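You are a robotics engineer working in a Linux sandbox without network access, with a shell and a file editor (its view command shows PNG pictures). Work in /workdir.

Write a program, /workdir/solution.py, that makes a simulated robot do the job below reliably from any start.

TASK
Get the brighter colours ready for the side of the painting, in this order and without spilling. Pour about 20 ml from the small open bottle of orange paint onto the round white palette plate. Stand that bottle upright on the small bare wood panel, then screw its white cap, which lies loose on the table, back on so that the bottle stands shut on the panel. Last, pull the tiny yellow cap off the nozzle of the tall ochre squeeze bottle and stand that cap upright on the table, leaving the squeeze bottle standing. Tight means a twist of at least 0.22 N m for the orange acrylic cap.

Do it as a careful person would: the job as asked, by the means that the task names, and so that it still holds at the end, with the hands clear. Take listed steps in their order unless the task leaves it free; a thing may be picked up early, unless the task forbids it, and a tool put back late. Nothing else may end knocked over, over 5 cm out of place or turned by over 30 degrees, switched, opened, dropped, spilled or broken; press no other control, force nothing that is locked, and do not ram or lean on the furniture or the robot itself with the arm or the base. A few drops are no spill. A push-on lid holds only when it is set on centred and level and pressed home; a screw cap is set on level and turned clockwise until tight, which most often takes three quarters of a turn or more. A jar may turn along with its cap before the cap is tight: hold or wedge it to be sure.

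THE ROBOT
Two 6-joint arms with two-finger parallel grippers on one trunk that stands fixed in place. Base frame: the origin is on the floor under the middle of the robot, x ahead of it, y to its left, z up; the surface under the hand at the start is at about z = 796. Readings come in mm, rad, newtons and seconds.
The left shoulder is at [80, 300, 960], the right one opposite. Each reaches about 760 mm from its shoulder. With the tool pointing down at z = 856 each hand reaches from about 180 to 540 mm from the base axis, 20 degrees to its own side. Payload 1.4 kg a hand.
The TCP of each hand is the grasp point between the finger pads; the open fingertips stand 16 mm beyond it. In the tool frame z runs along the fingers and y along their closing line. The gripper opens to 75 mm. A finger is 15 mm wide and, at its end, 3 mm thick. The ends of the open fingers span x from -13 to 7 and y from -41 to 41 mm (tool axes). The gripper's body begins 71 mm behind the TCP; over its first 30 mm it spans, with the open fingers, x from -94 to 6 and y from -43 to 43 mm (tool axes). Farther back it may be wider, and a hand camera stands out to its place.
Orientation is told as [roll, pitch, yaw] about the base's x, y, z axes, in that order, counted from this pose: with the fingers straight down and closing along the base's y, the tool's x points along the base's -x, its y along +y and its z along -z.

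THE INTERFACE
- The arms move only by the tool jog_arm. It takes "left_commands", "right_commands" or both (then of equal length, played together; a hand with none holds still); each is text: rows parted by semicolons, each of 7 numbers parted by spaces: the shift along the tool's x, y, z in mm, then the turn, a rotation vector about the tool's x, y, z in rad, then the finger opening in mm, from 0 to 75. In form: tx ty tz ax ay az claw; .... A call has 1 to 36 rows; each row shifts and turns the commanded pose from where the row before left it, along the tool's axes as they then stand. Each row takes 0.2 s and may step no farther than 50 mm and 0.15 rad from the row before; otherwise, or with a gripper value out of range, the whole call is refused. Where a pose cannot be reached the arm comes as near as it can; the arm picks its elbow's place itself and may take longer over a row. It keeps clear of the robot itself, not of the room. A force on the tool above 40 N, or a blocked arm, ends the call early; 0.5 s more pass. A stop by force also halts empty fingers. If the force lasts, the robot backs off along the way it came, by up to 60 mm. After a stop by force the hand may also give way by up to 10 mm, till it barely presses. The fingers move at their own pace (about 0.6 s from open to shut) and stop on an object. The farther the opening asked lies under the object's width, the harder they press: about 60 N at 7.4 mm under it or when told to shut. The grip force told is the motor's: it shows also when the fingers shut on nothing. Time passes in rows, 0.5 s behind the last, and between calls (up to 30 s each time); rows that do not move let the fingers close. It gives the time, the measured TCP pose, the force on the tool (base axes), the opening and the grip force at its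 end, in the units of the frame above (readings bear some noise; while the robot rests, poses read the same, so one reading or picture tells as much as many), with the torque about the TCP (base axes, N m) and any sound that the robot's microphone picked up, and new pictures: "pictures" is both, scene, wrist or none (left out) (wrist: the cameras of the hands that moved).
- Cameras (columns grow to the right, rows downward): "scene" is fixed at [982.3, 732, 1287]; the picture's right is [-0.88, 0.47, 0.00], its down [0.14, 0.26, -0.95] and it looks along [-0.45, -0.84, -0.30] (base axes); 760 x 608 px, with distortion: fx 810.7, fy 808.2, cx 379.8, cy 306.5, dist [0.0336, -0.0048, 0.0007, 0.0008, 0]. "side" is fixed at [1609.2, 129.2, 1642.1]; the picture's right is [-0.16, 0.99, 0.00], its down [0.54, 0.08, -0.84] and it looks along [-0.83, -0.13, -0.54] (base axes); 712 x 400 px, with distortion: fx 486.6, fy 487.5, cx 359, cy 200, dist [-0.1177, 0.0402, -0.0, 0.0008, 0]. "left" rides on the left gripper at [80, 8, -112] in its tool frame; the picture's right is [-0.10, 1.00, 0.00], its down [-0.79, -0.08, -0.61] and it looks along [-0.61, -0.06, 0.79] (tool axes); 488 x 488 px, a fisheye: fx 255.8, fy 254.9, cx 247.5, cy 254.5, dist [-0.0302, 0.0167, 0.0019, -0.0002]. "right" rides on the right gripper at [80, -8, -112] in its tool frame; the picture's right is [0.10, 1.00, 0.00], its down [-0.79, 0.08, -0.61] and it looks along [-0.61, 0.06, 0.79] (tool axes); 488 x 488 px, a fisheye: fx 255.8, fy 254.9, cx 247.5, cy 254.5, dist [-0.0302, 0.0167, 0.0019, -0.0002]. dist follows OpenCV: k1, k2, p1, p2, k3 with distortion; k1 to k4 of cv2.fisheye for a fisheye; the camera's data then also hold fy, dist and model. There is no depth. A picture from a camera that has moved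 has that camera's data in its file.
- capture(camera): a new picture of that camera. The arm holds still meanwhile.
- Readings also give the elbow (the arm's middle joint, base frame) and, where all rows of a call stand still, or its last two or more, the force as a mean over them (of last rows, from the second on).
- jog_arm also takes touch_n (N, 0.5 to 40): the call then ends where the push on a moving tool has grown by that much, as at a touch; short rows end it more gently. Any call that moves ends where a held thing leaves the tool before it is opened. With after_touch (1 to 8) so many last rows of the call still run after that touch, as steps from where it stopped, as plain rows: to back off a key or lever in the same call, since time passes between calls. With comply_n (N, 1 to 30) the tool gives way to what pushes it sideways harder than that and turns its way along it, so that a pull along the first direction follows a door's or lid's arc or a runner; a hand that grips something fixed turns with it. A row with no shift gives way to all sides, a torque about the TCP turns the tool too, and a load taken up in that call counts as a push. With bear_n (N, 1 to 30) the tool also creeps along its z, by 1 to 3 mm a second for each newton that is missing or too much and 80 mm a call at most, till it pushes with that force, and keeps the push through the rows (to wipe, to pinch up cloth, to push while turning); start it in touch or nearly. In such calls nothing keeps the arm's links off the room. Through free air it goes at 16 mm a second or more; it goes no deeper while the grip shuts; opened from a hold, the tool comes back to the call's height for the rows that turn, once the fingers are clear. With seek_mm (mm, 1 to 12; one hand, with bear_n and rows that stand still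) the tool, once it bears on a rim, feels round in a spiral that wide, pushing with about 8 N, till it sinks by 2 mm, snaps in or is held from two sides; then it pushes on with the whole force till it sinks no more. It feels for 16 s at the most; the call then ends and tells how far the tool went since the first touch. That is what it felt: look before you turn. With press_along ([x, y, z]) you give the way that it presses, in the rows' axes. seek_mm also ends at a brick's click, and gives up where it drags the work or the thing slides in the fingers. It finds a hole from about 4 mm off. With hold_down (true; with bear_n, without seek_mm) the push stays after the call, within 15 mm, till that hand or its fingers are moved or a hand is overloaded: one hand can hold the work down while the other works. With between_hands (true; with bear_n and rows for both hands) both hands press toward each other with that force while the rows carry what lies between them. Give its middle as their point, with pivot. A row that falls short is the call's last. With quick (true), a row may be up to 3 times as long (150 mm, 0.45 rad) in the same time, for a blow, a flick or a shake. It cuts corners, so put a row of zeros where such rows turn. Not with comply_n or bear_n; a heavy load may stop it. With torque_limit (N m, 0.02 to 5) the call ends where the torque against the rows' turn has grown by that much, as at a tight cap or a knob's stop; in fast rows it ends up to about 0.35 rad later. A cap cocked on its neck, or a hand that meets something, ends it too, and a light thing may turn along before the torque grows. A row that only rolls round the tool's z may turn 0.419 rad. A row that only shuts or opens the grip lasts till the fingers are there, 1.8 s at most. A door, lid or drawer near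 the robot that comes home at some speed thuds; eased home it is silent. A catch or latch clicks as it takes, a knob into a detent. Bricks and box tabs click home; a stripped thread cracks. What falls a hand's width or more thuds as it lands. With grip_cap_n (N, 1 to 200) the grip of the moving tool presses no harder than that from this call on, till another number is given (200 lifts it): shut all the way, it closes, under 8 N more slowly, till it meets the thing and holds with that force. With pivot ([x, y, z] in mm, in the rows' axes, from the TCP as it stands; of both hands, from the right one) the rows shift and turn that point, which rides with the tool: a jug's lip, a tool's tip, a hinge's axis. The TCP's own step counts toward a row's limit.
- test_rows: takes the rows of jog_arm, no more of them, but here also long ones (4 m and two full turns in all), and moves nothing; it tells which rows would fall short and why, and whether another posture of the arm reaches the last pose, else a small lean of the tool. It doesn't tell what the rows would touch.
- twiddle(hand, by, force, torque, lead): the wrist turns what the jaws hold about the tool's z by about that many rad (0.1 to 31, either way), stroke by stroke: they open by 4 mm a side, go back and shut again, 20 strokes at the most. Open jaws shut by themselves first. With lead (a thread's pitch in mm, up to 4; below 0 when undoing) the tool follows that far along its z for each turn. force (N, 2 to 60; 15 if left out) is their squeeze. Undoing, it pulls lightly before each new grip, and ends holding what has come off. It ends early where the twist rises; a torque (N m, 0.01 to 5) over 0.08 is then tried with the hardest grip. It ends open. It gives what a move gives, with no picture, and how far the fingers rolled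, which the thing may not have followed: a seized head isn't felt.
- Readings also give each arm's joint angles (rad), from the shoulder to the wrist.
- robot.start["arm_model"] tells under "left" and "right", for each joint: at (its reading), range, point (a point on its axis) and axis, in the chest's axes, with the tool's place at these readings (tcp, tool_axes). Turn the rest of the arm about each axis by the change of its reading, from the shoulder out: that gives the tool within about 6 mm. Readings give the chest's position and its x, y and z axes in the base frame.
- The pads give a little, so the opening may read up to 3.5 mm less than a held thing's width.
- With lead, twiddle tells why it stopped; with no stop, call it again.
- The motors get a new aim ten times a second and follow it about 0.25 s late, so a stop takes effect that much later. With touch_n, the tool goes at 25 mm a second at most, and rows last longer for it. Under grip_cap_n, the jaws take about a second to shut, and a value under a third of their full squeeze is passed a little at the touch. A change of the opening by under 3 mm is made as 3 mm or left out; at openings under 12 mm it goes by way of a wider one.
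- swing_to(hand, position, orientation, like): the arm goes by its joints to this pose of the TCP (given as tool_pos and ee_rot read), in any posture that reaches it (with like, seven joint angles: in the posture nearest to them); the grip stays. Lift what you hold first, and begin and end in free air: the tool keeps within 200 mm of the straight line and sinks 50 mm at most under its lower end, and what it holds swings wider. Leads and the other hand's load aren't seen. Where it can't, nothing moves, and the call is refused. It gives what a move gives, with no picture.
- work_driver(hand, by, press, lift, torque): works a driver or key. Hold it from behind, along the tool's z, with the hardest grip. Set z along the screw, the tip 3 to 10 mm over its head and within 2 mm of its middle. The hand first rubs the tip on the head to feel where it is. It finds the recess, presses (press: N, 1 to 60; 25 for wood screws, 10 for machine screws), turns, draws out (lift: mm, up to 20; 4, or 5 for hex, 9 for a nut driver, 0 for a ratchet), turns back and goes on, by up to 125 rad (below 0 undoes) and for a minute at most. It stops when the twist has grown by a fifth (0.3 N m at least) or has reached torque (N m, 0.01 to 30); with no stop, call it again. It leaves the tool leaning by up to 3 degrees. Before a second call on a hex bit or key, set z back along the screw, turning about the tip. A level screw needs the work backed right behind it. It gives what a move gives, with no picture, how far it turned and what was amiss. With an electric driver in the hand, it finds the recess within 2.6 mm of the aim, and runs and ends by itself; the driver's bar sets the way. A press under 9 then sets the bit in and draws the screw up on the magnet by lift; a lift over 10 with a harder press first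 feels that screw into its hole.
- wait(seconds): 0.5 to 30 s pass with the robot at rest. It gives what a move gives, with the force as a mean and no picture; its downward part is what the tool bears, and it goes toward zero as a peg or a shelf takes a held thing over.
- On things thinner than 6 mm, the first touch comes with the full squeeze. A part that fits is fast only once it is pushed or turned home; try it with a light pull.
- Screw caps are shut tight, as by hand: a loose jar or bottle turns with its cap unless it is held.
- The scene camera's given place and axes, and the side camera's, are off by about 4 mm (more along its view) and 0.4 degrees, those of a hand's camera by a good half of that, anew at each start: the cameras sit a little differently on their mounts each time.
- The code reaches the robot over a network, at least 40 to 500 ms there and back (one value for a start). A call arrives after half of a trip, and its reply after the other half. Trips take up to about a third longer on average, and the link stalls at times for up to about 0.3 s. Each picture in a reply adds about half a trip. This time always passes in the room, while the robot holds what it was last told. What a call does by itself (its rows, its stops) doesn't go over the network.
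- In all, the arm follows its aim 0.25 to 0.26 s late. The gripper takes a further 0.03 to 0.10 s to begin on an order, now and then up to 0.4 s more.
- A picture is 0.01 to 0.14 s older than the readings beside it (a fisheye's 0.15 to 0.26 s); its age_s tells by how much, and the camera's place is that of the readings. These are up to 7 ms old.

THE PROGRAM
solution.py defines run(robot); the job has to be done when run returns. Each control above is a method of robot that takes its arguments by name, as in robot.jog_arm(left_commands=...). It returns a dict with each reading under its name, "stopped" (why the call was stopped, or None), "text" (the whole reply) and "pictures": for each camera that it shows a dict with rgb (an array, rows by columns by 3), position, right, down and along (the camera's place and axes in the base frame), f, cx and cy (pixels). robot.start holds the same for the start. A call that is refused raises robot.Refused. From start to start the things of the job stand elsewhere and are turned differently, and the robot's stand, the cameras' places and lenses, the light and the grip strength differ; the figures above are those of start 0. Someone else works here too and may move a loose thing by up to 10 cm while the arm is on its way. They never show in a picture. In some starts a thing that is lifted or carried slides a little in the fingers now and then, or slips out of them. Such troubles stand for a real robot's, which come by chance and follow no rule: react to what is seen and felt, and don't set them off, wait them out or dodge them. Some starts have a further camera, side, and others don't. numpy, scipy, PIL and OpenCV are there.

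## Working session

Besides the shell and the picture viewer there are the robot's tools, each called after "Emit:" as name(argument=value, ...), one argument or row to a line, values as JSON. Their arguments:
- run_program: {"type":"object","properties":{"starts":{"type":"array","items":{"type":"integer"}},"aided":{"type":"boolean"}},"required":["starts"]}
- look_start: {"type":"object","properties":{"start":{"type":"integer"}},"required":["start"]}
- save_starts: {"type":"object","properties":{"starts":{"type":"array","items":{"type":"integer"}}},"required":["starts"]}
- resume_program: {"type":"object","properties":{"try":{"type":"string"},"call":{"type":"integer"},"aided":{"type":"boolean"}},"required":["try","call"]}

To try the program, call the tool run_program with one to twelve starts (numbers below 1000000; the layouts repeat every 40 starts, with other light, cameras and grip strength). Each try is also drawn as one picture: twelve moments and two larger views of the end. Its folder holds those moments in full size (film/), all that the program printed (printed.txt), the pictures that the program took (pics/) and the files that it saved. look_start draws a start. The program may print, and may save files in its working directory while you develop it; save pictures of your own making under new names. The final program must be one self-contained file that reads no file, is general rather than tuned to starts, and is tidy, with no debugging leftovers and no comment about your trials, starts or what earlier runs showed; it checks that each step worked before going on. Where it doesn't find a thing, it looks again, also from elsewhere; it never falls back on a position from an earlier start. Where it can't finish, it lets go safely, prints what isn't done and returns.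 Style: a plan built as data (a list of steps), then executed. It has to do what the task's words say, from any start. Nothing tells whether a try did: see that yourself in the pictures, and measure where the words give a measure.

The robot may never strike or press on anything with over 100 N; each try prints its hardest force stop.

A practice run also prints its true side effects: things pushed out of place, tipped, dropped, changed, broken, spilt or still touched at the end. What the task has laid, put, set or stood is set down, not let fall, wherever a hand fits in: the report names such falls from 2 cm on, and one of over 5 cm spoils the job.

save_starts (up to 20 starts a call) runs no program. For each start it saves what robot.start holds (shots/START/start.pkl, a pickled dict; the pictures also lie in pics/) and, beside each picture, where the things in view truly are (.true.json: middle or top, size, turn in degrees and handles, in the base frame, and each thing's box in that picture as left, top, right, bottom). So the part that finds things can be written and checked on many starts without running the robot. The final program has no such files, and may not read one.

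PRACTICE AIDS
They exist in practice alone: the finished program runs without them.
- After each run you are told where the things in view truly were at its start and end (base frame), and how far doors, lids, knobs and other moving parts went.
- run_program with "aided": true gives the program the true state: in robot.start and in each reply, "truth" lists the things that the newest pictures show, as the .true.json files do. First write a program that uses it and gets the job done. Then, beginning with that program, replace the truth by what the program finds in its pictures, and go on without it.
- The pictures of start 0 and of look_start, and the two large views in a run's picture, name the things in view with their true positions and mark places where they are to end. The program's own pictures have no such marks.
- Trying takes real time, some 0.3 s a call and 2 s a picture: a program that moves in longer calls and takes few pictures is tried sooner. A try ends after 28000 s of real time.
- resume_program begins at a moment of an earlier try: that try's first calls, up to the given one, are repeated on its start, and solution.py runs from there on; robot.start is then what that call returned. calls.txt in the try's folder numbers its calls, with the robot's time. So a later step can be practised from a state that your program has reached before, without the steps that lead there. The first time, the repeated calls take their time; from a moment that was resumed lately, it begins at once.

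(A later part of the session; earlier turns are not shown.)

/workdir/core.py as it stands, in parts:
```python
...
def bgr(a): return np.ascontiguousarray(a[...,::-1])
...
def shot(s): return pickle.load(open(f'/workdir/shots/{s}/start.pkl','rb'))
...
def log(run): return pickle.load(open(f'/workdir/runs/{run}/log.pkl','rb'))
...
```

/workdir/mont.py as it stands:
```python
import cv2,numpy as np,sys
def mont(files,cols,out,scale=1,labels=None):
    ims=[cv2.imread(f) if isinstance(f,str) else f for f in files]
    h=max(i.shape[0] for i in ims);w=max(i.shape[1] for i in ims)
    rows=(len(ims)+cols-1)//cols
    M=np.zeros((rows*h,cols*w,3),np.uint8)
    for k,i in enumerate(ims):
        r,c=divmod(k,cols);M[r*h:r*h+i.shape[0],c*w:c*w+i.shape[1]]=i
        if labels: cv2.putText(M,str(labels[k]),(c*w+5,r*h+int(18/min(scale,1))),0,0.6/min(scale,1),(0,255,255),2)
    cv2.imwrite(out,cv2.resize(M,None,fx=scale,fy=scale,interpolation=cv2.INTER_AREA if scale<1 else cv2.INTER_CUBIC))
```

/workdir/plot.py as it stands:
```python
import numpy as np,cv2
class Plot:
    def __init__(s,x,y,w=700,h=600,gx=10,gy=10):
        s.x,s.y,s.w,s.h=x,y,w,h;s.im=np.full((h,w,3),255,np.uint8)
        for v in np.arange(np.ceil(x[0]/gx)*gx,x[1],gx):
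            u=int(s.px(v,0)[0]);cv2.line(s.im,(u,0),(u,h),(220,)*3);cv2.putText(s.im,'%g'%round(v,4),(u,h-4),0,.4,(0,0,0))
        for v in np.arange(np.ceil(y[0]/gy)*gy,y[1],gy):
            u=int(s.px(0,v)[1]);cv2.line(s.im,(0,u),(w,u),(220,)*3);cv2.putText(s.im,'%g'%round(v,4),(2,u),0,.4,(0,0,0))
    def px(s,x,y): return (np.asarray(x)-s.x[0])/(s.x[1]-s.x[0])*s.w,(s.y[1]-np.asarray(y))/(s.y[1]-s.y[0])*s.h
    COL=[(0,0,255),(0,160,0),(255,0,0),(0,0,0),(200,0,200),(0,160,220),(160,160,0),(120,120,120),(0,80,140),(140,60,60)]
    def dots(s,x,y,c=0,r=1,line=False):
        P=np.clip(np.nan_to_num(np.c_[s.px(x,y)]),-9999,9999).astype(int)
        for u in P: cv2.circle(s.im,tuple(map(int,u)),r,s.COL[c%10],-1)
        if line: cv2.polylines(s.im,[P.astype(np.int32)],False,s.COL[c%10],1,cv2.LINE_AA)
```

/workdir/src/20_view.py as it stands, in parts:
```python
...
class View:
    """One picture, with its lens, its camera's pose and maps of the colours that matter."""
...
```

View /workdir/v/a.png

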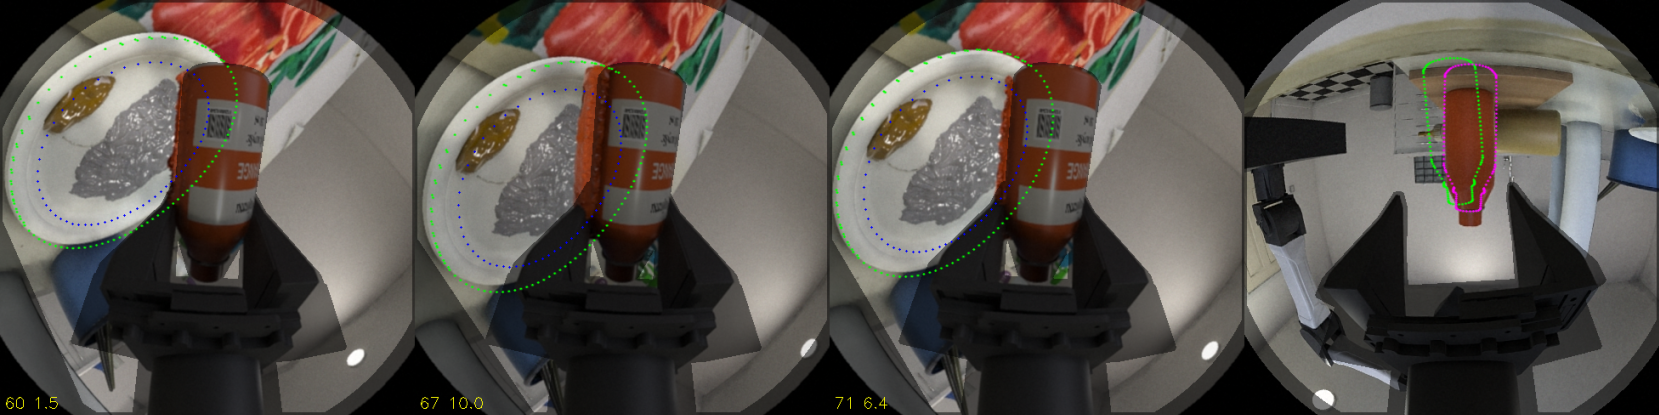

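```bash
cd /workdir && for s in 0 24; do grep -E '#0 left' runs/012_start$s/trace.txt; sed -n '/== hold/,$p' runs/012_start$s/trace.txt | grep -E 'left|err| l t' | cut -c1-250; done; grep -h '#0 left room' runs/0{08,10}*/trace.txt; echo;  grep -h '#0 right room' runs/0{08,10}*/trace.txt; python3 - <<'E'
from core import *
ims=[]
for s in (33,6,1,0):
    v=View('left',shot(s)['pictures']['left']);ims.append(bgr(v.rgb))
mont(ims,4,'v/a.png',.8)
E
```

```text
   fuse #0 left left share 0.96 n 113 [-0.7  0.6  2.9  0.2 -0.5 -0.2] 
   fuse #0 left room share 0.16 n 65 [-0.   0.   0.   6.7  4.4 -5. ] REJECTED
== hold the bottle with the left hand call 114
 #119 l t 142.7 tcp [ 377.9 -120.2  925.4] cmd-q [-0.2  0.6 -0.9 -0.2 -0.4  0.2] gap 75.0 F [-3.4, 5.4, -0.1] M [0.05, 0.09, 0.04]   off [-0.5  0.1  0.8  0.1  0.3 -0.1]
 #120 l t 143.6 tcp [ 376.9 -120.5  924.6] cmd-q [-0.1 -1.  -0.4  0.2 -0.4 -0.1] gap 75.0 F [2.1, -2.0, -1.0] M [0.07, 0.01, 0.02]   off [ 0.5  0.4  1.6 -0.6 -0.5  0.1]
   fuse #121 left left share 1.00 n 118 [-0.2  1.5 -0.4 -0.3 -0.1 -0.2] 
   fuse #121 left room share 0.34 n 113 [-0.   0.  -0.   3.  -3.3 -3.2] 
   fuse #121 left bottle share 0.95 n 126 [13.  -1.6  5.4 -0.3 -0.1  0. ] 
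 #122 l t 145.5 tcp [ 389.  -143.8  901.4] cmd-q [-0.1  0.7 -0.7 -0.5 -0.3  0.3] gap 75.0 F [-3.6, 4.6, 4.2] M [0.08, 0.14, 0.09]   off [ 0.3  1.1 -2.   0.4  0.3  0.2]
   fuse #123 left left share 1.00 n 118 [-1.1  0.1 -0.8 -0.4 -0.  -0.2] 
   fuse #123 left room share 0.38 n 126 [ 0.   0.   0.  -0.1  0.1 -0.5] 
   fuse #123 left bottle share 0.95 n 121 [ 1.3 -4.6 -0.9 -0.2 -0.1  0. ] 
 #124 l t 147.4 tcp [ 412.  -187.9  889.1] cmd-q [-0.4  0.5 -0.7  1.   0.6 -0.3] gap 75.0 F [-4.1, 4.5, 1.5] M [-0.07, -0.04, -0.05]   off [-1.4 -0.5  2.3 -0.1 -0.2  0.2]
   fuse #125 left left share 1.00 n 118 [-0.   0.6  0.2 -0.3 -0.2 -0.1] 
   fuse #125 left room share 0.45 n 132 [ 0.   0.  -0.   0.1 -0.4 -1. ] 
   fuse #125 left bottle share 0.87 n 101 [ 0.  -4.1  1.5  0.5  0.3  0. ] 
 #126 l t 148.6 tcp [ 410.4 -188.8  888.9] cmd-q [-0.2 -1.1 -0.4  0.2  0.2  0.2] gap 75.0 F [1.6, -1.5, -0.8] M [0.1, 0.08, -0.02]   off [ 0.5  0.1  2.3 -0.7 -0.2 -0.1]
 #127 l t 149.4 tcp [ 409.9 -188.2  891.7] cmd-q [ 0.  -1.2  0.5 -0.4 -0.  -0.2] gap 75.0 F [3.6, -3.5, -0.7] M [0.09, 0.02, 0.02]   off [ 1.1 -0.5 -0.4  0.5  0.1  0.3]
 #128 l t 150.2 tcp [ 411.5 -189.3  891.9] cmd-q [-0.1 -0.4 -0.5  0.3  0.4  0.1] gap 75.0 F [-1.6, 2.3, 0.4] M [0.02, 0.02, -0.03]   off [-0.5  0.6 -0.6 -0.3 -0.2 -0.1]
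 #129 l t 151.0 tcp [ 410.1 -188.9  891.1] cmd-q [ 0.1 -0.2  0.7 -0.8  0.1  0. ] gap 75.0 F [1.4, -2.1, 0.5] M [0.09, 0.09, 0.01]   off [0.8 0.2 0.2 0.1 0.2 0.1]
   fuse #130 left left share 1.00 n 118 [ 0.3  0.8  0.  -0.3 -0.2  0. ] 
   fuse #130 left room share 0.36 n 110 [ 0.   0.   0.  -0.9  0.2 -1.4] 
   fuse #130 left bottle share 0.86 n 102 [ 1.4 -0.2  0.2  0.4  0.1  0. ] 
 #131 l t 153.7 tcp [ 409.6 -188.3  891.6] cmd-q [ 0.1 -0.2  0.2  0.2 -0.1  0.1] gap 46.1 F [1.1, -0.6, 1.0] M [0.06, 0.11, 0.03] {'grip_cap_n': 45} 
-- err bottle [4, -1, 0] squeeze [4, 3, 4] plate [4, 4, 10] panel [5, 2, 0] pail [46, -14, 0] roll [16, -1, 2] cap [8, 0, -1] | 15s l[-0.6 -0.5  1.4 -1.6  2.3 -5.6] r[ 0.6  0.  -0.2 -0.5 -0.  -4.1]
   fuse #0 left left share 0.89 n 105 [-0.8 -1.2 -1.1  0.3 -0.1 -0.1] 
   fuse #0 left room share 0.50 n 195 [-0.   0.   0.  -0.7 -1.6 -4.9] 
== hold the bottle with the left hand call 79
 #84 l t 116.2 tcp [ 548.2 -119.1  927.6] cmd-q [-0.2  0.9 -1.   0.5 -0.5  0.3] gap 75.0 F [-10.3, 6.5, 1.5] M [0.01, 0.04, 0.04]   off [-1.9  0.7 -1.   0.4  1.  -0.1]
 #85 l t 117.1 tcp [ 544.1 -118.   923. ] cmd-q [-0.1  0.8 -1.   0.9 -0.5  0. ] gap 75.0 F [-6.3, 3.2, -0.1] M [-0.03, -0.12, 0.02]   off [ 2.2 -0.4  3.7 -0.5 -1.  -0. ]
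   fuse #86 left left share 1.00 n 118 [ 1.  -0.5 -0.8 -0.   0.1 -0.1] 
   fuse #86 left room share 0.31 n 114 [ 0.   0.   0.  -0.9 -1.8  0.2] 
   fuse #86 left bottle share 0.85 n 110 [ -9.3 -15.6   4.3  -0.7   0.3   0. ] 
 #87 l t 118.8 tcp [ 548.4 -144.7  899.3] cmd-q [-0.3  0.6 -1.   0.3  0.5 -0.1] gap 75.0 F [-3.1, 3.1, 2.3] M [0.05, 0.09, -0.06]   off [-0.8  0.3  0.3  0.5  0.4  0.1]
   fuse #88 left left share 0.98 n 116 [ 0.4 -0.8 -0.3 -0.1  0.1 -0.2] 
   fuse #88 left room share 0.32 n 112 [ 0.   0.   0.  -0.2  0.   0.3] 
   fuse #88 left bottle share 0.92 n 118 [-0.  -4.2  1.2 -0.5 -0.1  0. ] 
 #89 l t 120.9 tcp [ 552.7 -194.4  890.9] cmd-q [-0.3  0.6 -0.2  0.3  0.2 -0.3] gap 75.0 F [-14.6, 11.9, 0.7] M [-0.04, -0.11, -0.05]   off [-0.6 -0.1  0.7 -0.  -0.  -0.4]
   fuse #90 left left share 1.00 n 118 [ 0.8 -0.1  0.5 -0.1  0.1 -0.2] 
   fuse #90 left room share 0.31 n 85 [ 0.  -0.  -0.   0.1  0.3 -0.1] 
   fuse #90 left bottle share 0.91 n 106 [ 2.4 -4.3  2.2 -0.5 -0.6  0. ] 
 #91 l t 122.2 tcp [ 551.  -196.1  889.3] cmd-q [-0.2  0.8 -1.1  1.  -0.2  0.1] gap 75.0 F [-11.9, 9.0, -0.2] M [-0.02, -0.08, 0.03]   off [ 1.7  0.9  2.3  0.1 -0.1  0.3]
 #92 l t 123.2 tcp [ 553.6 -194.7  891. ] cmd-q [-0.   0.5 -0.4  0.4  0.3  0.1] gap 75.0 F [-12.3, 8.7, 1.3] M [-0.05, -0.03, 0.01]   off [-0.9 -0.5  0.6 -0.3  0.1 -0.1]
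 #93 l t 124.1 tcp [ 551.  -194.5  886.6] cmd-q [-0.1 -1.  -0.8  0.1 -0.3 -0. ] gap 75.0 F [10.3, -7.9, -1.5] M [0.04, 0.02, 0.0]   off [ 1.7 -0.7  4.9 -0.2 -0.7 -0.2]
 #94 l t 125.2 tcp [ 554.  -195.6  898.8] cmd-q [-0.1  1.1 -0.9  0.5 -0.3  0.3] gap 75.0 F [-12.0, 8.7, 1.0] M [0.0, -0.04, 0.07]   off [-1.3  0.4 -7.3  0.3  0.6  0.2]
   fuse #95 left left share 1.00 n 118 [ 1.   1.  -1.4 -0.   0.1 -0.2] 
   fuse #95 left room share 0.29 n 87 [ 0.  -0.   0.   0.  -0.1 -0.3] 
   fuse #95 left bottle share 0.88 n 111 [ 3.2 -0.1  1.  -0.7 -0.5  0. ] 
 #96 l t 126.5 tcp [ 553.9 -195.3  891.5] cmd-q [ 0.1  0.6 -0.1  0.  -0.2 -0. ] gap 75.0 F [2.2, -3.2, -0.3] M [0.07, -0.02, 0.05]   off [-0.8 -0.3  0.1 -0.  -0.1  0. ]
   fuse #97 left left share 1.00 n 118 [-0.1  0.  -0.7 -0.1  0.1 -0.1] 
   fuse #97 left room share 0.31 n 88 [ 0.  -0.   0.  -0.1 -0.7 -0.4] 
   fuse #97 left bottle share 0.92 n 109 [ 1.4 -0.3 -1.  -0.4  0.   0. ] 
 #98 l t 129.7 tcp [ 554.3 -196.1  891.1] cmd-q [ 0.   0.1  0.3  0.8 -0.   0.2] gap 47.2 F [3.2, -1.5, 1.1] M [0.04, 0.07, 0.05] {'grip_cap_n': 45} 
-- err bottle [-3, 3, 0] squeeze [-4, 1, 1] plate [-3, 3, 10] panel [-2, 4, 1] pail [-35, -63, 0] roll [16, 15, 0] cap [-5, 4, 2] | 47s l[ 0.9  0.7  0.1  2.1  0.5 -4.4] r[ 0.6  0.1 -0.1  1.8 -0.7  2.7]
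   fuse #0 left room share 0.22 n 90 [-0.   0.  -0.  -2.9 -0.2 -2.3] 
   fuse #0 left room share 0.19 n 79 [0.  0.  0.  0.1 3.  3.1] 
   fuse #0 left room share 0.51 n 195 [-0.   0.   0.  -0.7 -1.6 -4.9] 
   fuse #0 left room share 0.13 n 55 [-0.   0.   0.   5.   4.4  0.3] 
   fuse #0 left room share 0.17 n 72 [-0.   0.   0.  -0.9  5.6 -2.1] 
   fuse #0 left room share 0.20 n 77 [ 0.   0.  -0.  -4.7  0.   0.6] 
   fuse #0 left room share 0.16 n 65 [ 0.   0.  -0.  -0.6  4.3  1.1] 
   fuse #0 left room share 0.19 n 78 [-0.  -0.   0.   0.2 -0.5 -2.3] 
   fuse #0 left room share 0.18 n 74 [-0.   0.  -0.   4.   2.5 -0.1] 
   fuse #0 left room share 0.14 n 54 [ 0.   0.   0.  -5.7  2.3  2.2] 
   fuse #0 left room share 0.19 n 78 [ 0.   0.   0.   1.3 -1.7  3.3] 
   fuse #0 left room share 0.16 n 65 [ 0.   0.  -0.  -0.6  4.3  1.1] 

   fuse #0 right room share 0.49 n 178 [ 0.   0.   0.  -1.6 -0.6  4.4] 
   fuse #0 right room share 0.44 n 168 [ 0.  -0.  -0.  -1.3  3.5  0.2] 
   fuse #0 right room share 0.38 n 130 [ 0.   0.   0.  -1.1  0.2  2.3] 
   fuse #0 right room share 0.50 n 173 [ 0.  -0.   0.  -2.8  0.3  3. ] 
   fuse #0 right room share 0.40 n 144 [-0.   0.  -0.   1.3  1.7 -1.6] 
   fuse #0 right room share 0.40 n 150 [ 0.   0.   0.  -0.1  1.   0.2] 
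   fuse #0 right room share 0.36 n 126 [ 0.   0.  -0.   0.6  2.7  1.2] 
   fuse #0 right room share 0.49 n 174 [-0.   0.  -0.  -0.1 -2.3  0.1] 
   fuse #0 right room share 0.37 n 116 [ 0.   0.  -0.  -0.8  1.1 -3.9] 
   fuse #0 right room share 0.41 n 150 [ 0.  -0.   0.   1.7 -0.8 -3.8] 
   fuse #0 right room share 0.41 n 156 [ 0.   0.  -0.   3.4 -0.2 -0.6] 
   fuse #0 right room share 0.36 n 126 [ 0.   0.  -0.   0.6  2.7  1.2] 
```

View /workdir/v/a.png

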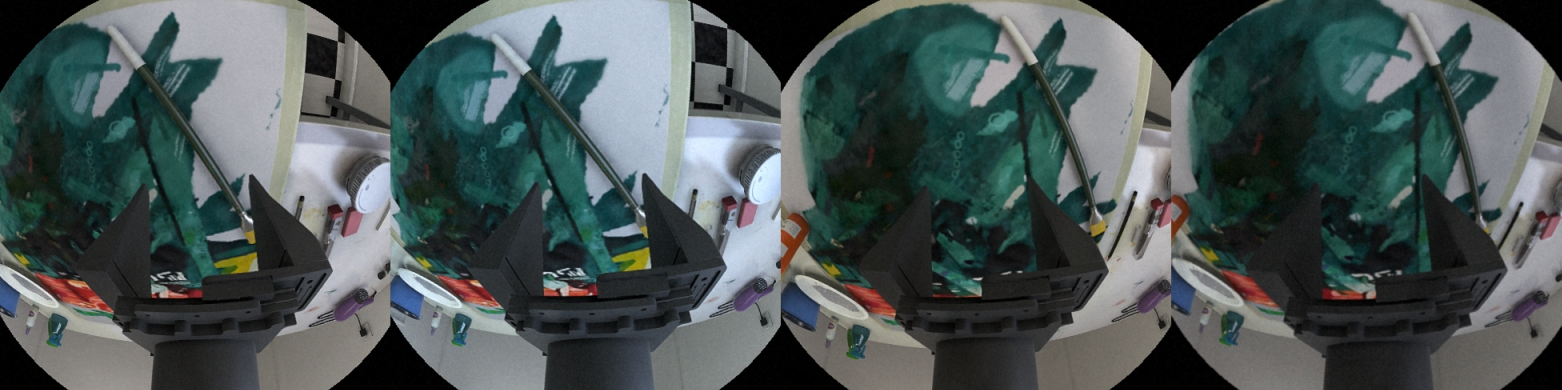

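```bash
cd /workdir && python3 - <<'E'
from core import *
def show(run,a,b):
    n=-1;pq=None
    for e in log(run):
        if e[0]=='call':n+=1;rows=len((e[2].get('left_commands') or e[2].get('right_commands') or '').split(';'))
        if e[0]=='send' and a<=n<=b:
            c,q=np.degrees(e[2]),np.degrees(e[3])
            if pq is not None:print(n,rows,'dcmd',c-pc,'dq',q-pq,'res',c-q,'drag',e[4].round(1))
            else:print(q)
            pc,pq=c,q
show('012_start24',89,96);show('012_start0',124,129);show('012_start0',49,62)
E
```

```text
[-36.89  72.48  37.09   0.8  -46.6   21.53]
91 1 dcmd [-0.03  1.95 -4.43  2.71 -0.93  0.44] dq [-0.14  1.77 -3.56  1.99 -0.55  0.03] res [-0.17  0.77 -1.06  1.04 -0.17  0.15] drag [-1.  1. -1.  1. -1. -0.]
92 1 dcmd [ 0.28  0.02 -0.57  0.56  0.83  0.4 ] dq [ 0.13  0.28 -1.2   1.23  0.38  0.46] res [-0.02  0.51 -0.43  0.37  0.28  0.09] drag [-0.2  1.  -1.   1.   0.9  0.9]
93 1 dcmd [-0.1  -2.29  2.24 -2.04 -0.63 -0.99] dq [-0.07 -0.77  2.56 -1.77 -0.04 -0.87] res [-0.06 -1.   -0.76  0.11 -0.31 -0.03] drag [-0.5 -1.   1.  -1.  -0.5 -1. ]
94 1 dcmd [ 0.1   2.43 -3.19  2.36 -0.27  1.2 ] dq [ 0.09  0.37 -3.    1.95 -0.32  0.89] res [-0.05  1.06 -0.94  0.52 -0.27  0.28] drag [-0.2  1.  -1.   1.  -1.   1. ]
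96 1 dcmd [ 0.28  1.47 -1.85  0.89 -0.01 -0.4 ] dq [ 0.17  1.88 -2.7   1.39 -0.11 -0.12] res [ 0.06  0.65 -0.1   0.02 -0.17 -0.01] drag [ 0.7  1.  -1.   1.  -1.   0.1]
[-49.93  41.38 100.96 -34.56 -16.15   9.42]
126 1 dcmd [-0.4  -1.7  -0.3   0.21  0.21  1.13] dq [-0.56 -0.08 -0.56  1.03  0.57  0.61] res [-0.21 -1.11 -0.41  0.22  0.23  0.19] drag [-1.  -0.7 -1.   1.   1.   1. ]
127 1 dcmd [ 0.44 -0.34  1.78 -2.36 -0.98 -0.75] dq [ 0.21 -0.23  0.89 -1.79 -0.7  -0.32] res [ 0.02 -1.21  0.48 -0.36 -0.04 -0.24] drag [ 0.3 -1.   1.  -1.  -1.  -0.6]
128 1 dcmd [-0.18  0.9  -2.08  2.47  1.01  0.5 ] dq [-0.1   0.07 -1.09  1.83  0.54  0.13] res [-0.05 -0.39 -0.51  0.28  0.43  0.13] drag [-0.2 -0.1 -1.   1.   1.   0.4]
129 1 dcmd [ 0.11  0.2   2.04 -2.46 -0.48 -0.08] dq [-0.04  0.02  0.78 -1.33 -0.11  0.03] res [ 0.1  -0.21  0.75 -0.85  0.07  0.02] drag [ 0.1  0.1  1.  -1.  -0.1  0.3]
[12.46 62.77 37.92 24.17 -4.27 58.1 ]
51 1 dcmd [0.17 0.33 1.99 0.3  0.26 0.02] dq [ 0.02  0.32  2.91 -0.19  0.35  0.3 ] res [-0.03  0.13 -1.25 -1.28  0.45  0.86] drag [-0.5  1.   1.   1.   1.   1. ]
52 2 dcmd [ 0.11  0.02 -3.98  0.44 -0.41 -0.98] dq [ 0.04  0.8  -5.52  1.39 -0.17 -0.47] res [ 0.04 -0.65  0.29 -2.23  0.21  0.35] drag [-0.1  1.  -1.   1.   0.1 -1. ]
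53 2 dcmd [-0.01 -2.64  4.29 -2.1   0.24  0.46] dq [-0.11 -1.18  5.67 -2.56  0.    0.08] res [ 0.15 -2.12 -1.1  -1.77  0.46  0.72] drag [-0.1 -1.   1.  -1.   0.6  0. ]
54 2 dcmd [ 0.31  2.44 -4.24  3.04  0.2  -0.09] dq [ 0.29  0.41 -3.82  2.56  0.12 -0.06] res [ 0.17 -0.09 -1.52 -1.29  0.53  0.69] drag [ 0.9  1.  -1.   1.   1.  -0.1]
55 1 dcmd [-0.51  0.04  2.57 -2.15 -0.26  0.02] dq [-0.26 -0.13  2.66 -2.07  0.    0.12] res [-0.08  0.08 -1.62 -1.37  0.27  0.59] drag [-0.7  1.   1.  -1.   0.4 -0. ]
56 1 dcmd [-0.33  0.41 -3.13  2.67  1.6   1.66] dq [-0.28  0.03 -2.18  2.06  1.47  1.07] res [-0.13  0.46 -2.57 -0.76  0.4   1.18] drag [-1.  1. -1.  1.  1.  1.]
57 1 dcmd [-0.3   0.59  2.11 -2.05  1.37  1.61] dq [-0.38  0.72  0.51 -1.    1.48  1.75] res [-0.06  0.33 -0.96 -1.81  0.29  1.04] drag [-1.  1.  1. -1.  1.  1.]
58 1 dcmd [-0.27  0.14 -0.02  1.67  1.34  1.26] dq [-0.15 -0.07  0.43  0.91  0.88  1.25] res [-0.18  0.53 -1.42 -1.05  0.75  1.05] drag [-1.   1.   0.9  1.   1.   1. ]
59 1 dcmd [-0.45  0.43 -1.71 -2.14  1.88  1.41] dq [-0.44  0.75 -1.3  -1.76  1.85  1.54] res [-0.19  0.22 -1.83 -1.44  0.77  0.92] drag [-1.  1. -1. -1.  1.  1.]
60 1 dcmd [-0.35 -0.03  2.69  2.16  1.49  1.24] dq [-0.33  0.33  0.89  2.39  1.36  1.2 ] res [-0.21 -0.13 -0.02 -1.66  0.91  0.96] drag [-1.  1.  1.  1.  1.  1.]
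61 1 dcmd [-0.13 -2.18  0.23 -3.01  0.55  0.5 ] dq [-0.28 -0.37  0.51 -2.41  0.79  0.55] res [-0.05 -1.94 -0.3  -2.27  0.67  0.91] drag [-1. -1.  1. -1.  1.  1.]
62 1 dcmd [-0.2   2.39 -0.71  1.86  1.28  1.32] dq [-0.05  0.08  0.75  0.14  1.1   1.23] res [-0.2   0.37 -1.76 -0.55  0.85  0.99] drag [-1.   1.   0.2  1.   1.   1. ]
```

```bash
cd /workdir && ls && wc -l src/*.py && cat src/00_head.py src/10_kin.py src/20_view.py
```

```text
__pycache__
build.sh
cal.pkl
cal1.py
cal2.py
cal3.py
calfit.pkl
core.py
dev
ed.py
fake.py
lib.py
mont.py
pics
plot.py
resume.py
runs
shots
solution.py
src
start0
summ.py
t1.py
t10.py
t11.py
t2.py
t3.py
t4.py
t5.py
t6.py
t7.py
t8.py
t9.py
v
  112 src/00_head.py
   83 src/10_kin.py
  191 src/20_view.py
  230 src/30_shapes.py
  244 src/40_belief.py
  177 src/50_arm.py
  133 src/60_job.py
  223 src/70_bottle.py
   21 src/90_run.py
 1414 total
"""Pour orange paint on the palette, shut its bottle on the panel, uncap the squeeze bottle.

The arms' readings are some degrees off the truth, so a Kalman filter learns the joint
offsets and the cameras' mounts from the room's straight lines and from the outlines of
the things, and tracks those things. PLAN, at the end of the file, lists the steps.

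Lengths are in mm and poses are 4 x 4 matrices in the base frame, unless told otherwise.
"""
from collections import namedtuple
from copy import copy

import cv2
import numpy as np
from scipy.spatial.transform import Rotation

HANDS = ("left", "right")
UP = np.array([0.0, 0.0, 1.0])
TABLE_Z, PAINTING_Z, PANEL_Z = 800.0, 805.0, 809.0
OPEN = 75.0


class Failed(Exception):
    """A step did not have its effect."""


# ---------------------------------------------------------------- geometry

def unit(v):
    v = np.asarray(v, float)
    return v / (np.linalg.norm(v, axis=-1, keepdims=True) + 1e-12)


def ramp(x, a, b):
    """0 at a, 1 at b, and constant beyond them."""
    return np.clip((x - a) / (b - a), 0, 1)


def band(x, a, b, c, d):
    return np.minimum(ramp(x, a, b), ramp(x, d, c))


def rot(vector):
    vector = np.array(vector, float)
    return Rotation.from_rotvec(vector.reshape(-1, 3)).as_matrix().reshape(vector.shape + (3,))


def rotvec(matrix):
    return Rotation.from_matrix(matrix).as_rotvec()


def pose(position=(0, 0, 0), axes=np.eye(3)):
    position, axes = np.asarray(position, float), np.asarray(axes, float)
    result = np.zeros(np.broadcast_shapes(position.shape[:-1], axes.shape[:-2]) + (4, 4))
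    result[..., :3, :3], result[..., :3, 3], result[..., 3, 3] = axes, position, 1
    return result


def inverse(a):
    return np.linalg.inv(a)


def carry(a, points):
    """Points given in frame a, in the frame that a is given in."""
    return np.asarray(points, float) @ a[:3, :3].T + a[:3, 3]


def nudge(a, change):
    """Shift a pose by change[:3] and turn it in place by change[3:]."""
    return pose(a[:3, 3] + change[:3], rot(change[3:]) @ a[:3, :3])


def difference(a, b):
    """The change that nudges b to a."""
    return np.r_[a[:3, 3] - b[:3, 3], rotvec(a[:3, :3] @ b[:3, :3].T)]


def shifted(a, by):
    return pose(a[:3, 3] + by, a[:3, :3])


def swung(a, centre, vector):
    """A pose turned about a point."""
    turn = rot(vector)
    return pose(centre + turn @ (a[:3, 3] - centre), turn @ a[:3, :3])


def between(a, b, count):
    """Evenly spaced poses from a (left out) to b."""
    change, share = difference(b, a), np.arange(1, count + 1)[:, None] / count
    return pose(a[:3, 3] + share * change[:3], rot(share * change[3:]) @ a[:3, :3])


def level(heading):
    """The level unit vector at a heading in degrees."""
    return np.array([np.cos(np.radians(heading)), np.sin(np.radians(heading)), 0])


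def aim(heading, dip):
    """Axes of a tool that points along a heading, dip degrees below level, jaws level."""
    along = level(heading) * np.cos(np.radians(dip)) - UP * np.sin(np.radians(dip))
    across = level(heading + 90)
    return np.column_stack([np.cross(across, along), across, along])


def lean(a):
    """Degrees between a frame's z axis and the vertical."""
    return np.degrees(np.arccos(np.clip(a[2, 2], -1, 1)))


def spread(shift, turn):
    """Standard deviations of a pose from mm and degrees."""
    return np.r_[np.broadcast_to(shift, 3), np.radians(np.broadcast_to(turn, 3))]


# ---------------------------------------------------------------- the arms' build

SHOULDER = {"left": np.array([60.0, 300, 960]), "right": np.array([60.0, -300, 960])}
HIP, UPPER_ARM, FOREARM, WRIST_LINK, ELBOW_BEND = 20.0, 264.0, 252.2, 74.0, 0.2402
WRIST_IN_TOOL = np.array([-44.0, 0, -166.3])
JOINT_LOW = np.array([-2.5, -1.536, 0.45, -1.536, -1.536, -2.059])
JOINT_HIGH = np.array([2.5, 2.059, 3.054, 1.536, 1.536, 2.059])

# Spheres (x, y, z, radius; tool axes) round one finger, and round the body and its camera.
FINGER_SPHERES = np.array([(0, 3, 8, 8), (-6, 5, -12, 13), (-18, 9, -34, 21),
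                           (-30, 14, -56, 28), (-70, 10, -70, 22)], float)
BODY_SPHERES = np.array([(-20, 25, -86, 28), (-20, -25, -86, 28), (-68, 25, -86, 28),
                         (-68, -25, -86, 28), (-44, 0, -118, 36), (-44, 0, -160, 38),
                         (15, 0, -130, 12), (45, 0, -126, 12), (86, 0, -119, 20)], float)


def link(joints, angle):
    """Unit vectors in the arm's plane, at an angle from the vertical."""
    out = np.stack([np.cos(joints[..., 0]), np.sin(joints[..., 0]), 0 * angle], -1)
    return np.sin(angle)[..., None] * out + np.cos(angle)[..., None] * UP


def joint_points(hand, joints):
    """The shoulder, the elbow, the forearm's end and the wrist."""
    _, second, third, fourth = np.moveaxis(joints[..., :4], -1, 0)
    shoulder = SHOULDER[hand] + HIP * link(joints, 0 * second + np.pi / 2)
    elbow = shoulder + UPPER_ARM * link(joints, second)
    end = elbow + FOREARM * link(joints, second + third - ELBOW_BEND)
    return shoulder, elbow, end, end + WRIST_LINK * link(joints, second + third + fourth)


def forward(hand, joints):
    """Tool poses of joint angles."""
    angles = np.stack([joints[..., 0], joints[..., 1:4].sum(-1), -joints[..., 4]], -1)
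    axes = Rotation.from_euler("ZYX", angles).as_matrix() @ rot(joints[..., 5:] * UP)
    return pose(joint_points(hand, joints)[3] - axes @ WRIST_IN_TOOL, axes)


def solve(hand, tools):
    """Joint angles of tool poses, and the rad left to the nearest limit (below 0: no reach)."""
    wrist = tools[..., :3, 3] + tools[..., :3, :3] @ WRIST_IN_TOOL - SHOULDER[hand]
    first = np.arctan2(wrist[..., 1], wrist[..., 0])
    local = rot(-first[..., None] * UP) @ tools[..., :3, :3]
    side = np.arcsin(np.clip(local[..., 1, 2], -1, 1))
    pitch = np.arctan2(local[..., 0, 2], local[..., 2, 2]) % (2 * np.pi)
    out = np.hypot(wrist[..., 0], wrist[..., 1]) - HIP - WRIST_LINK * np.sin(pitch)
    up = wrist[..., 2] - WRIST_LINK * np.cos(pitch)
    cosine = (out ** 2 + up ** 2 - UPPER_ARM ** 2 - FOREARM ** 2) / (2 * UPPER_ARM * FOREARM)
    bend = np.arccos(np.clip(cosine, -1, 1))
    second = np.arctan2(out, up) - np.arctan2(FOREARM * np.sin(bend),
                                              UPPER_ARM + FOREARM * np.cos(bend))
    third = bend + ELBOW_BEND
    rolled = rot(side[..., None] * [1, 0, 0]) @ rot(pitch[..., None] * [0, -1, 0]) @ local
    roll = np.arctan2(rolled[..., 1, 0], rolled[..., 0, 0])
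    joints = np.stack([first, second, third, pitch - second - third, side, roll], -1)
    margin = np.minimum(joints - JOINT_LOW, JOINT_HIGH - joints).min(-1)
    return joints, margin - np.maximum(cosine - 1, 0)


def arm_spheres(hand, joints):
    """Spheres round the links of an arm."""
    shoulder, elbow, end, wrist = joint_points(hand, joints)
    forearm = joints[..., 1] + joints[..., 2]
    knee = elbow + 60 * link(joints, forearm - np.pi / 2) + 50 * link(joints, forearm)
    motor = link(joints, forearm + joints[..., 3] - np.pi / 2)
    centres = [shoulder + (elbow - shoulder) * share for share in (0.4, 0.6, 0.8, 1)]
    centres += [knee + (end - knee) * share for share in (0, 0.25, 0.5, 0.75, 1)]
    centres += [wrist + 45 * motor, (end + wrist) / 2 + 40 * motor]
    radii = np.array([36, 36, 36, 48, 45, 34, 34, 34, 42, 42, 36.0])
    centres = np.stack(centres, -2)
    return np.concatenate([centres, 0 * centres[..., :1] + radii[:, None]], -1)


def hand_spheres(opening):
    finger = FINGER_SPHERES + [0, opening / 2, 0, 0]
    return np.vstack([finger, finger * [1, -1, 1, 1], BODY_SPHERES])


def read_pose(reply, hand):
    axes = Rotation.from_euler("xyz", reply[hand + "_ee_rot"]).as_matrix()
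    return pose(reply[hand + "_tool_pos"], axes @ aim(0, 90))


# ---------------------------------------------------------------- pictures

def sample(image, pixels):
    """The image's values at an array of (column, row) places."""
    flat = pixels.reshape(-1, 2).astype(np.float32)
    padded = np.vstack([flat, np.zeros((1024 - len(flat) % 1024, 2), np.float32)])
    values = cv2.remap(image, padded.reshape(-1, 1024, 2), None, cv2.INTER_LINEAR,
                       borderMode=cv2.BORDER_REPLICATE)
    return values.reshape((-1,) + image.shape[2:])[:len(flat)].reshape(
        pixels.shape[:-1] + image.shape[2:])


def white_gain(rgb):
    """Channel gains that make the picture's commonest pale colour neutral."""
    colours = cv2.blur(rgb, (5, 5)).reshape(-1, 3)[::7].astype(float) + 1
    logs = np.log(colours[(colours.min(1) > 60) & (colours.max(1) < 245)])
    logs -= logs.mean(1, keepdims=True)
    cast = np.zeros(3)
    for width in (0.15, 0.08, 0.06):
        near = logs[np.abs(logs - cast).max(1) < width]
        if len(near):
            cast = np.median(near, 0)
    return np.exp(-cast).astype(np.float32)


class View:
    """One picture, with its lens, its camera's pose and maps of the colours that matter."""

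    def __init__(self, name, picture):
        self.name, self.rgb = name, picture["rgb"]
        left, _, right = np.linalg.svd(
            np.column_stack([picture[axis] for axis in ("right", "down", "along")]))
        self.told = self.pose = pose(picture["position"], left @ right)
        self.focal = np.array([picture["f"], picture.get("fy", picture["f"])])
        self.centre = np.array([picture["cx"], picture["cy"]])
        self.dist = np.array(picture.get("dist", np.zeros(5)), float)
        self.fisheye = picture.get("model") == "fisheye"

        self.image = self.rgb.astype(np.float32) * white_gain(self.rgb)
        smooth = cv2.GaussianBlur(self.image, (0, 0), 0.8)
        hue, sat, value = cv2.split(cv2.cvtColor(smooth / 255, cv2.COLOR_RGB2HSV))
        hue, lit = np.where(hue > 300, hue - 360, hue), ramp(value, 0.06, 0.12)
        self.logs = np.log(smooth + 10)
        self.like = {
            "orange": band(hue, -2, 5, 22, 28) * ramp(sat, 0.3, 0.45) * lit,
            "ochre": band(hue, 37, 41, 56, 64) * ramp(sat, 0.2, 0.28) * lit,
            "wood": band(hue, 18, 24, 38, 42) * band(sat, 0.15, 0.23, 0.55, 0.7) * lit,
            "blue": band(hue, 195, 205, 235, 250) * ramp(sat, 0.3, 0.45),
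            "white": ramp(sat, 0.26, 0.18) * ramp(value, 0.2, 0.35),
        }

        self.clear = np.zeros(self.rgb.shape[:2], np.float32)
        self.clear[3:-3, 3:-3] = 1
        if self.fisheye:
            rows, columns = np.indices(self.clear.shape)
            self.clear *= np.hypot(columns - self.centre[0], rows - self.centre[1]) < 1.04 * self.focal[0]
        self.framed = self.clear.copy()

    @property
    def eye(self):
        return self.pose[:3, 3]

    def lens(self, local):
        """Pixels of points given in the camera's axes."""
        k = self.dist
        if self.fisheye:
            off = np.hypot(local[..., 0], local[..., 1]) + 1e-9
            angle = np.minimum(np.arctan2(off, local[..., 2]), 1.5)
            square = angle * angle
            gain = 1 + square * (k[0] + square * (k[1] + square * (k[2] + square * k[3])))
            return local[..., :2] * (angle * gain / off)[..., None] * self.focal + self.centre
        depth = np.maximum(local[..., 2], 1e-3)
        x, y = np.clip(local[..., 0] / depth, -1, 1), np.clip(local[..., 1] / depth, -1, 1)
        square = x * x + y * y
        gain = 1 + square * (k[0] + square * (k[1] + square * k[4]))
        bent = np.stack([x * gain + 2 * k[2] * x * y + k[3] * (square + 2 * x * x),
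                         y * gain + 2 * k[3] * x * y + k[2] * (square + 2 * y * y)], -1)
        return bent * self.focal + self.centre

    def pixel(self, points):
        return self.lens((np.asarray(points, float) - self.eye) @ self.pose[:3, :3])

    def ray(self, pixels):
        """Unit directions of pixels, in the base frame."""
        flat = (pixels - self.centre) / self.focal
        for _ in range(8):
            if self.fisheye:
                angle = np.linalg.norm(flat, axis=-1, keepdims=True)
                local = np.concatenate([flat * np.sinc(angle / np.pi), np.cos(angle)], -1)
            else:
                local = np.concatenate([flat, np.ones_like(flat[..., :1])], -1)
            flat = flat + (pixels - self.lens(local)) / self.focal
        return unit(local) @ self.pose[:3, :3].T

    def hide(self, points, rim=2):
        """Leave out of all later fits what lies in the convex outline of some points."""
        hull = cv2.convexHull(np.round(self.pixel(points)).astype(np.int32))
        cv2.fillConvexPoly(self.clear, hull, 0)
        cv2.polylines(self.clear, [hull], True, 0, 2 * rim + 1)


Fit = namedtuple("Fit", "pose information share count")


def fit_room(view, span):
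    """The turn of the room's straight lines as seen, up to span degrees off the base's axes."""
    grey = cv2.cvtColor(view.rgb, cv2.COLOR_RGB2GRAY).astype(np.float32)
    grey = np.clip(grey * 230 / np.percentile(grey, 98), 0, 255).astype(np.uint8)
    found = cv2.createLineSegmentDetector(cv2.LSD_REFINE_STD, 0.8, 0.6, 1.0).detect(grey)[0]
    if found is None:
        return None
    lines = found.reshape(-1, 2, 2).astype(float)
    length = np.linalg.norm(lines[:, 0] - lines[:, 1], axis=1)
    usable = (length > 9) & (sample(cv2.erode(view.clear, np.ones((7, 7))), lines.mean(1)) > 0.5)
    if usable.sum() < 10:
        return None
    ends, length = view.ray(lines[usable]), length[usable]
    normal, middle = unit(np.cross(ends[:, 0], ends[:, 1])), unit(ends.sum(1))
    leverage = np.maximum(np.sqrt(1 - middle ** 2), 0.2)

    steps = np.arange(-np.ceil(span), span + 0.1)
    turns = np.stack(np.meshgrid(steps, steps, steps), -1).reshape(-1, 3)
    turns = rot(np.radians(turns[np.linalg.norm(turns, axis=1) <= span]))
    misses = (np.abs(normal @ turns) / leverage).min(-1) / np.hypot(0.012, 0.3 / length)
    axes = turns[(np.exp(-0.5 * misses ** 2) @ np.minimum(length, 60)).argmax()]

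    index = np.arange(len(length))
    for noise in [0.006] * 5 + [0.003] * 10:
        sigma = np.hypot(noise, 0.25 / length)
        misses = normal @ axes / leverage
        nearest = np.abs(misses).argmin(1)
        miss = misses[index, nearest]
        slope = np.cross(axes.T[nearest], normal) / leverage[index, nearest, None]
        weight = (1 + (miss / sigma / 2) ** 2) ** -2 / sigma ** 2
        information = slope.T @ (slope * weight[:, None]) + np.eye(3) * 100
        axes = rot(-np.linalg.solve(information, slope.T @ (weight * miss))) @ axes
    full = np.eye(6) * 1e-8
    full[3:, 3:] = information / 4
    agree = np.abs(miss) < 2.5 * sigma
    return Fit(pose(axes=axes), full, agree.mean(), agree.sum())


def edge_strength(view, pixels, normals, reach, colour, plain):
    """How much like the edge of a thing the picture looks along each outward normal."""
    steps = np.arange(-reach - 2, reach + 2.01, 0.5)
    places = pixels[:, None] + steps[:, None] * normals[:, None]
    along = (normals[:, ::-1] * [1, -1])[:, None]
    values = 16 * np.sqrt(sum(sample(view.image, places + k * along) for k in (-1, 0, 1)) / 3 + 8)
    change = np.zeros(values.shape[:2], np.float32)
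    change[:, 1:-1] = ((values[:, 2:] - values[:, :-2]) ** 2).sum(-1)
    strength = (change / (cv2.blur(change, (13, 1)) + 40)) ** 2
    if colour in view.like and colour != "white":
        inside = sample(view.like[colour], places - 2 * normals[:, None])
        outside = sample(view.like[colour], places + 2.5 * normals[:, None])
        strength *= np.where(plain[:, None], 0.3, 0.04 + inside * (1 - 0.8 * outside))
    return steps, strength


def fit_outline(view, shape, guess, slack, reach=5.0):
    """Move a shape from a guessed pose, within slack, till its outline lies on edges."""
    prior = np.diag(np.r_[slack, 0.4] ** -2.0)
    place, swell = guess, 0.0
    for sigma in np.geomspace(reach, 0.7, 5):
        points, outward, plain = shape.outline(place, view.eye)
        seen = sample(view.framed if shape.own else view.clear, view.pixel(points)) > 0.5
        if seen.sum() < 8:
            return None
        points, outward, plain = points[seen], outward[seen], plain[seen]
        pixels = view.pixel(points)
        motion = np.stack([10 * (view.pixel(points + 0.1 * axis) - pixels) for axis in np.eye(3)], -1)
        tangents = np.einsum("nij,nj->ni", motion, np.cross(outward, unit(points - view.eye)))
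        normals = unit(tangents)[:, ::-1] * [1, -1]
        normals *= np.sign(np.einsum("ni,nij,nj->n", normals, motion, outward))[:, None]
        shift = np.einsum("ni,nij->nj", normals, motion)
        slope = np.column_stack([shift, np.cross(points - place[:3, 3], shift), np.ones(len(shift))])
        steps, strength = edge_strength(view, pixels + swell * normals, normals,
                                        int(3 * sigma + 2), shape.colour, plain)
        so_far, change = np.r_[difference(place, guess), swell], np.zeros(7)
        for _ in range(6):
            votes = strength * np.exp(-0.5 * ((steps - (slope @ change)[:, None]) / sigma) ** 2)
            support = votes.sum(1)
            weight = support / (support + 0.5) / sigma ** 2
            information = slope.T @ (slope * weight[:, None]) + prior
            wanted = votes @ steps / (support + 1e-9)
            change = np.linalg.solve(information, slope.T @ (weight * wanted) - prior @ so_far)
        place, swell = nudge(place, change[:6]), swell + change[6]
    good = support > 0.6
    information = inverse(inverse(information)[:6, :6])
    return Fit(place, information, good.sum() / max(seen.sum(), len(seen) / 2), good.sum())
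```

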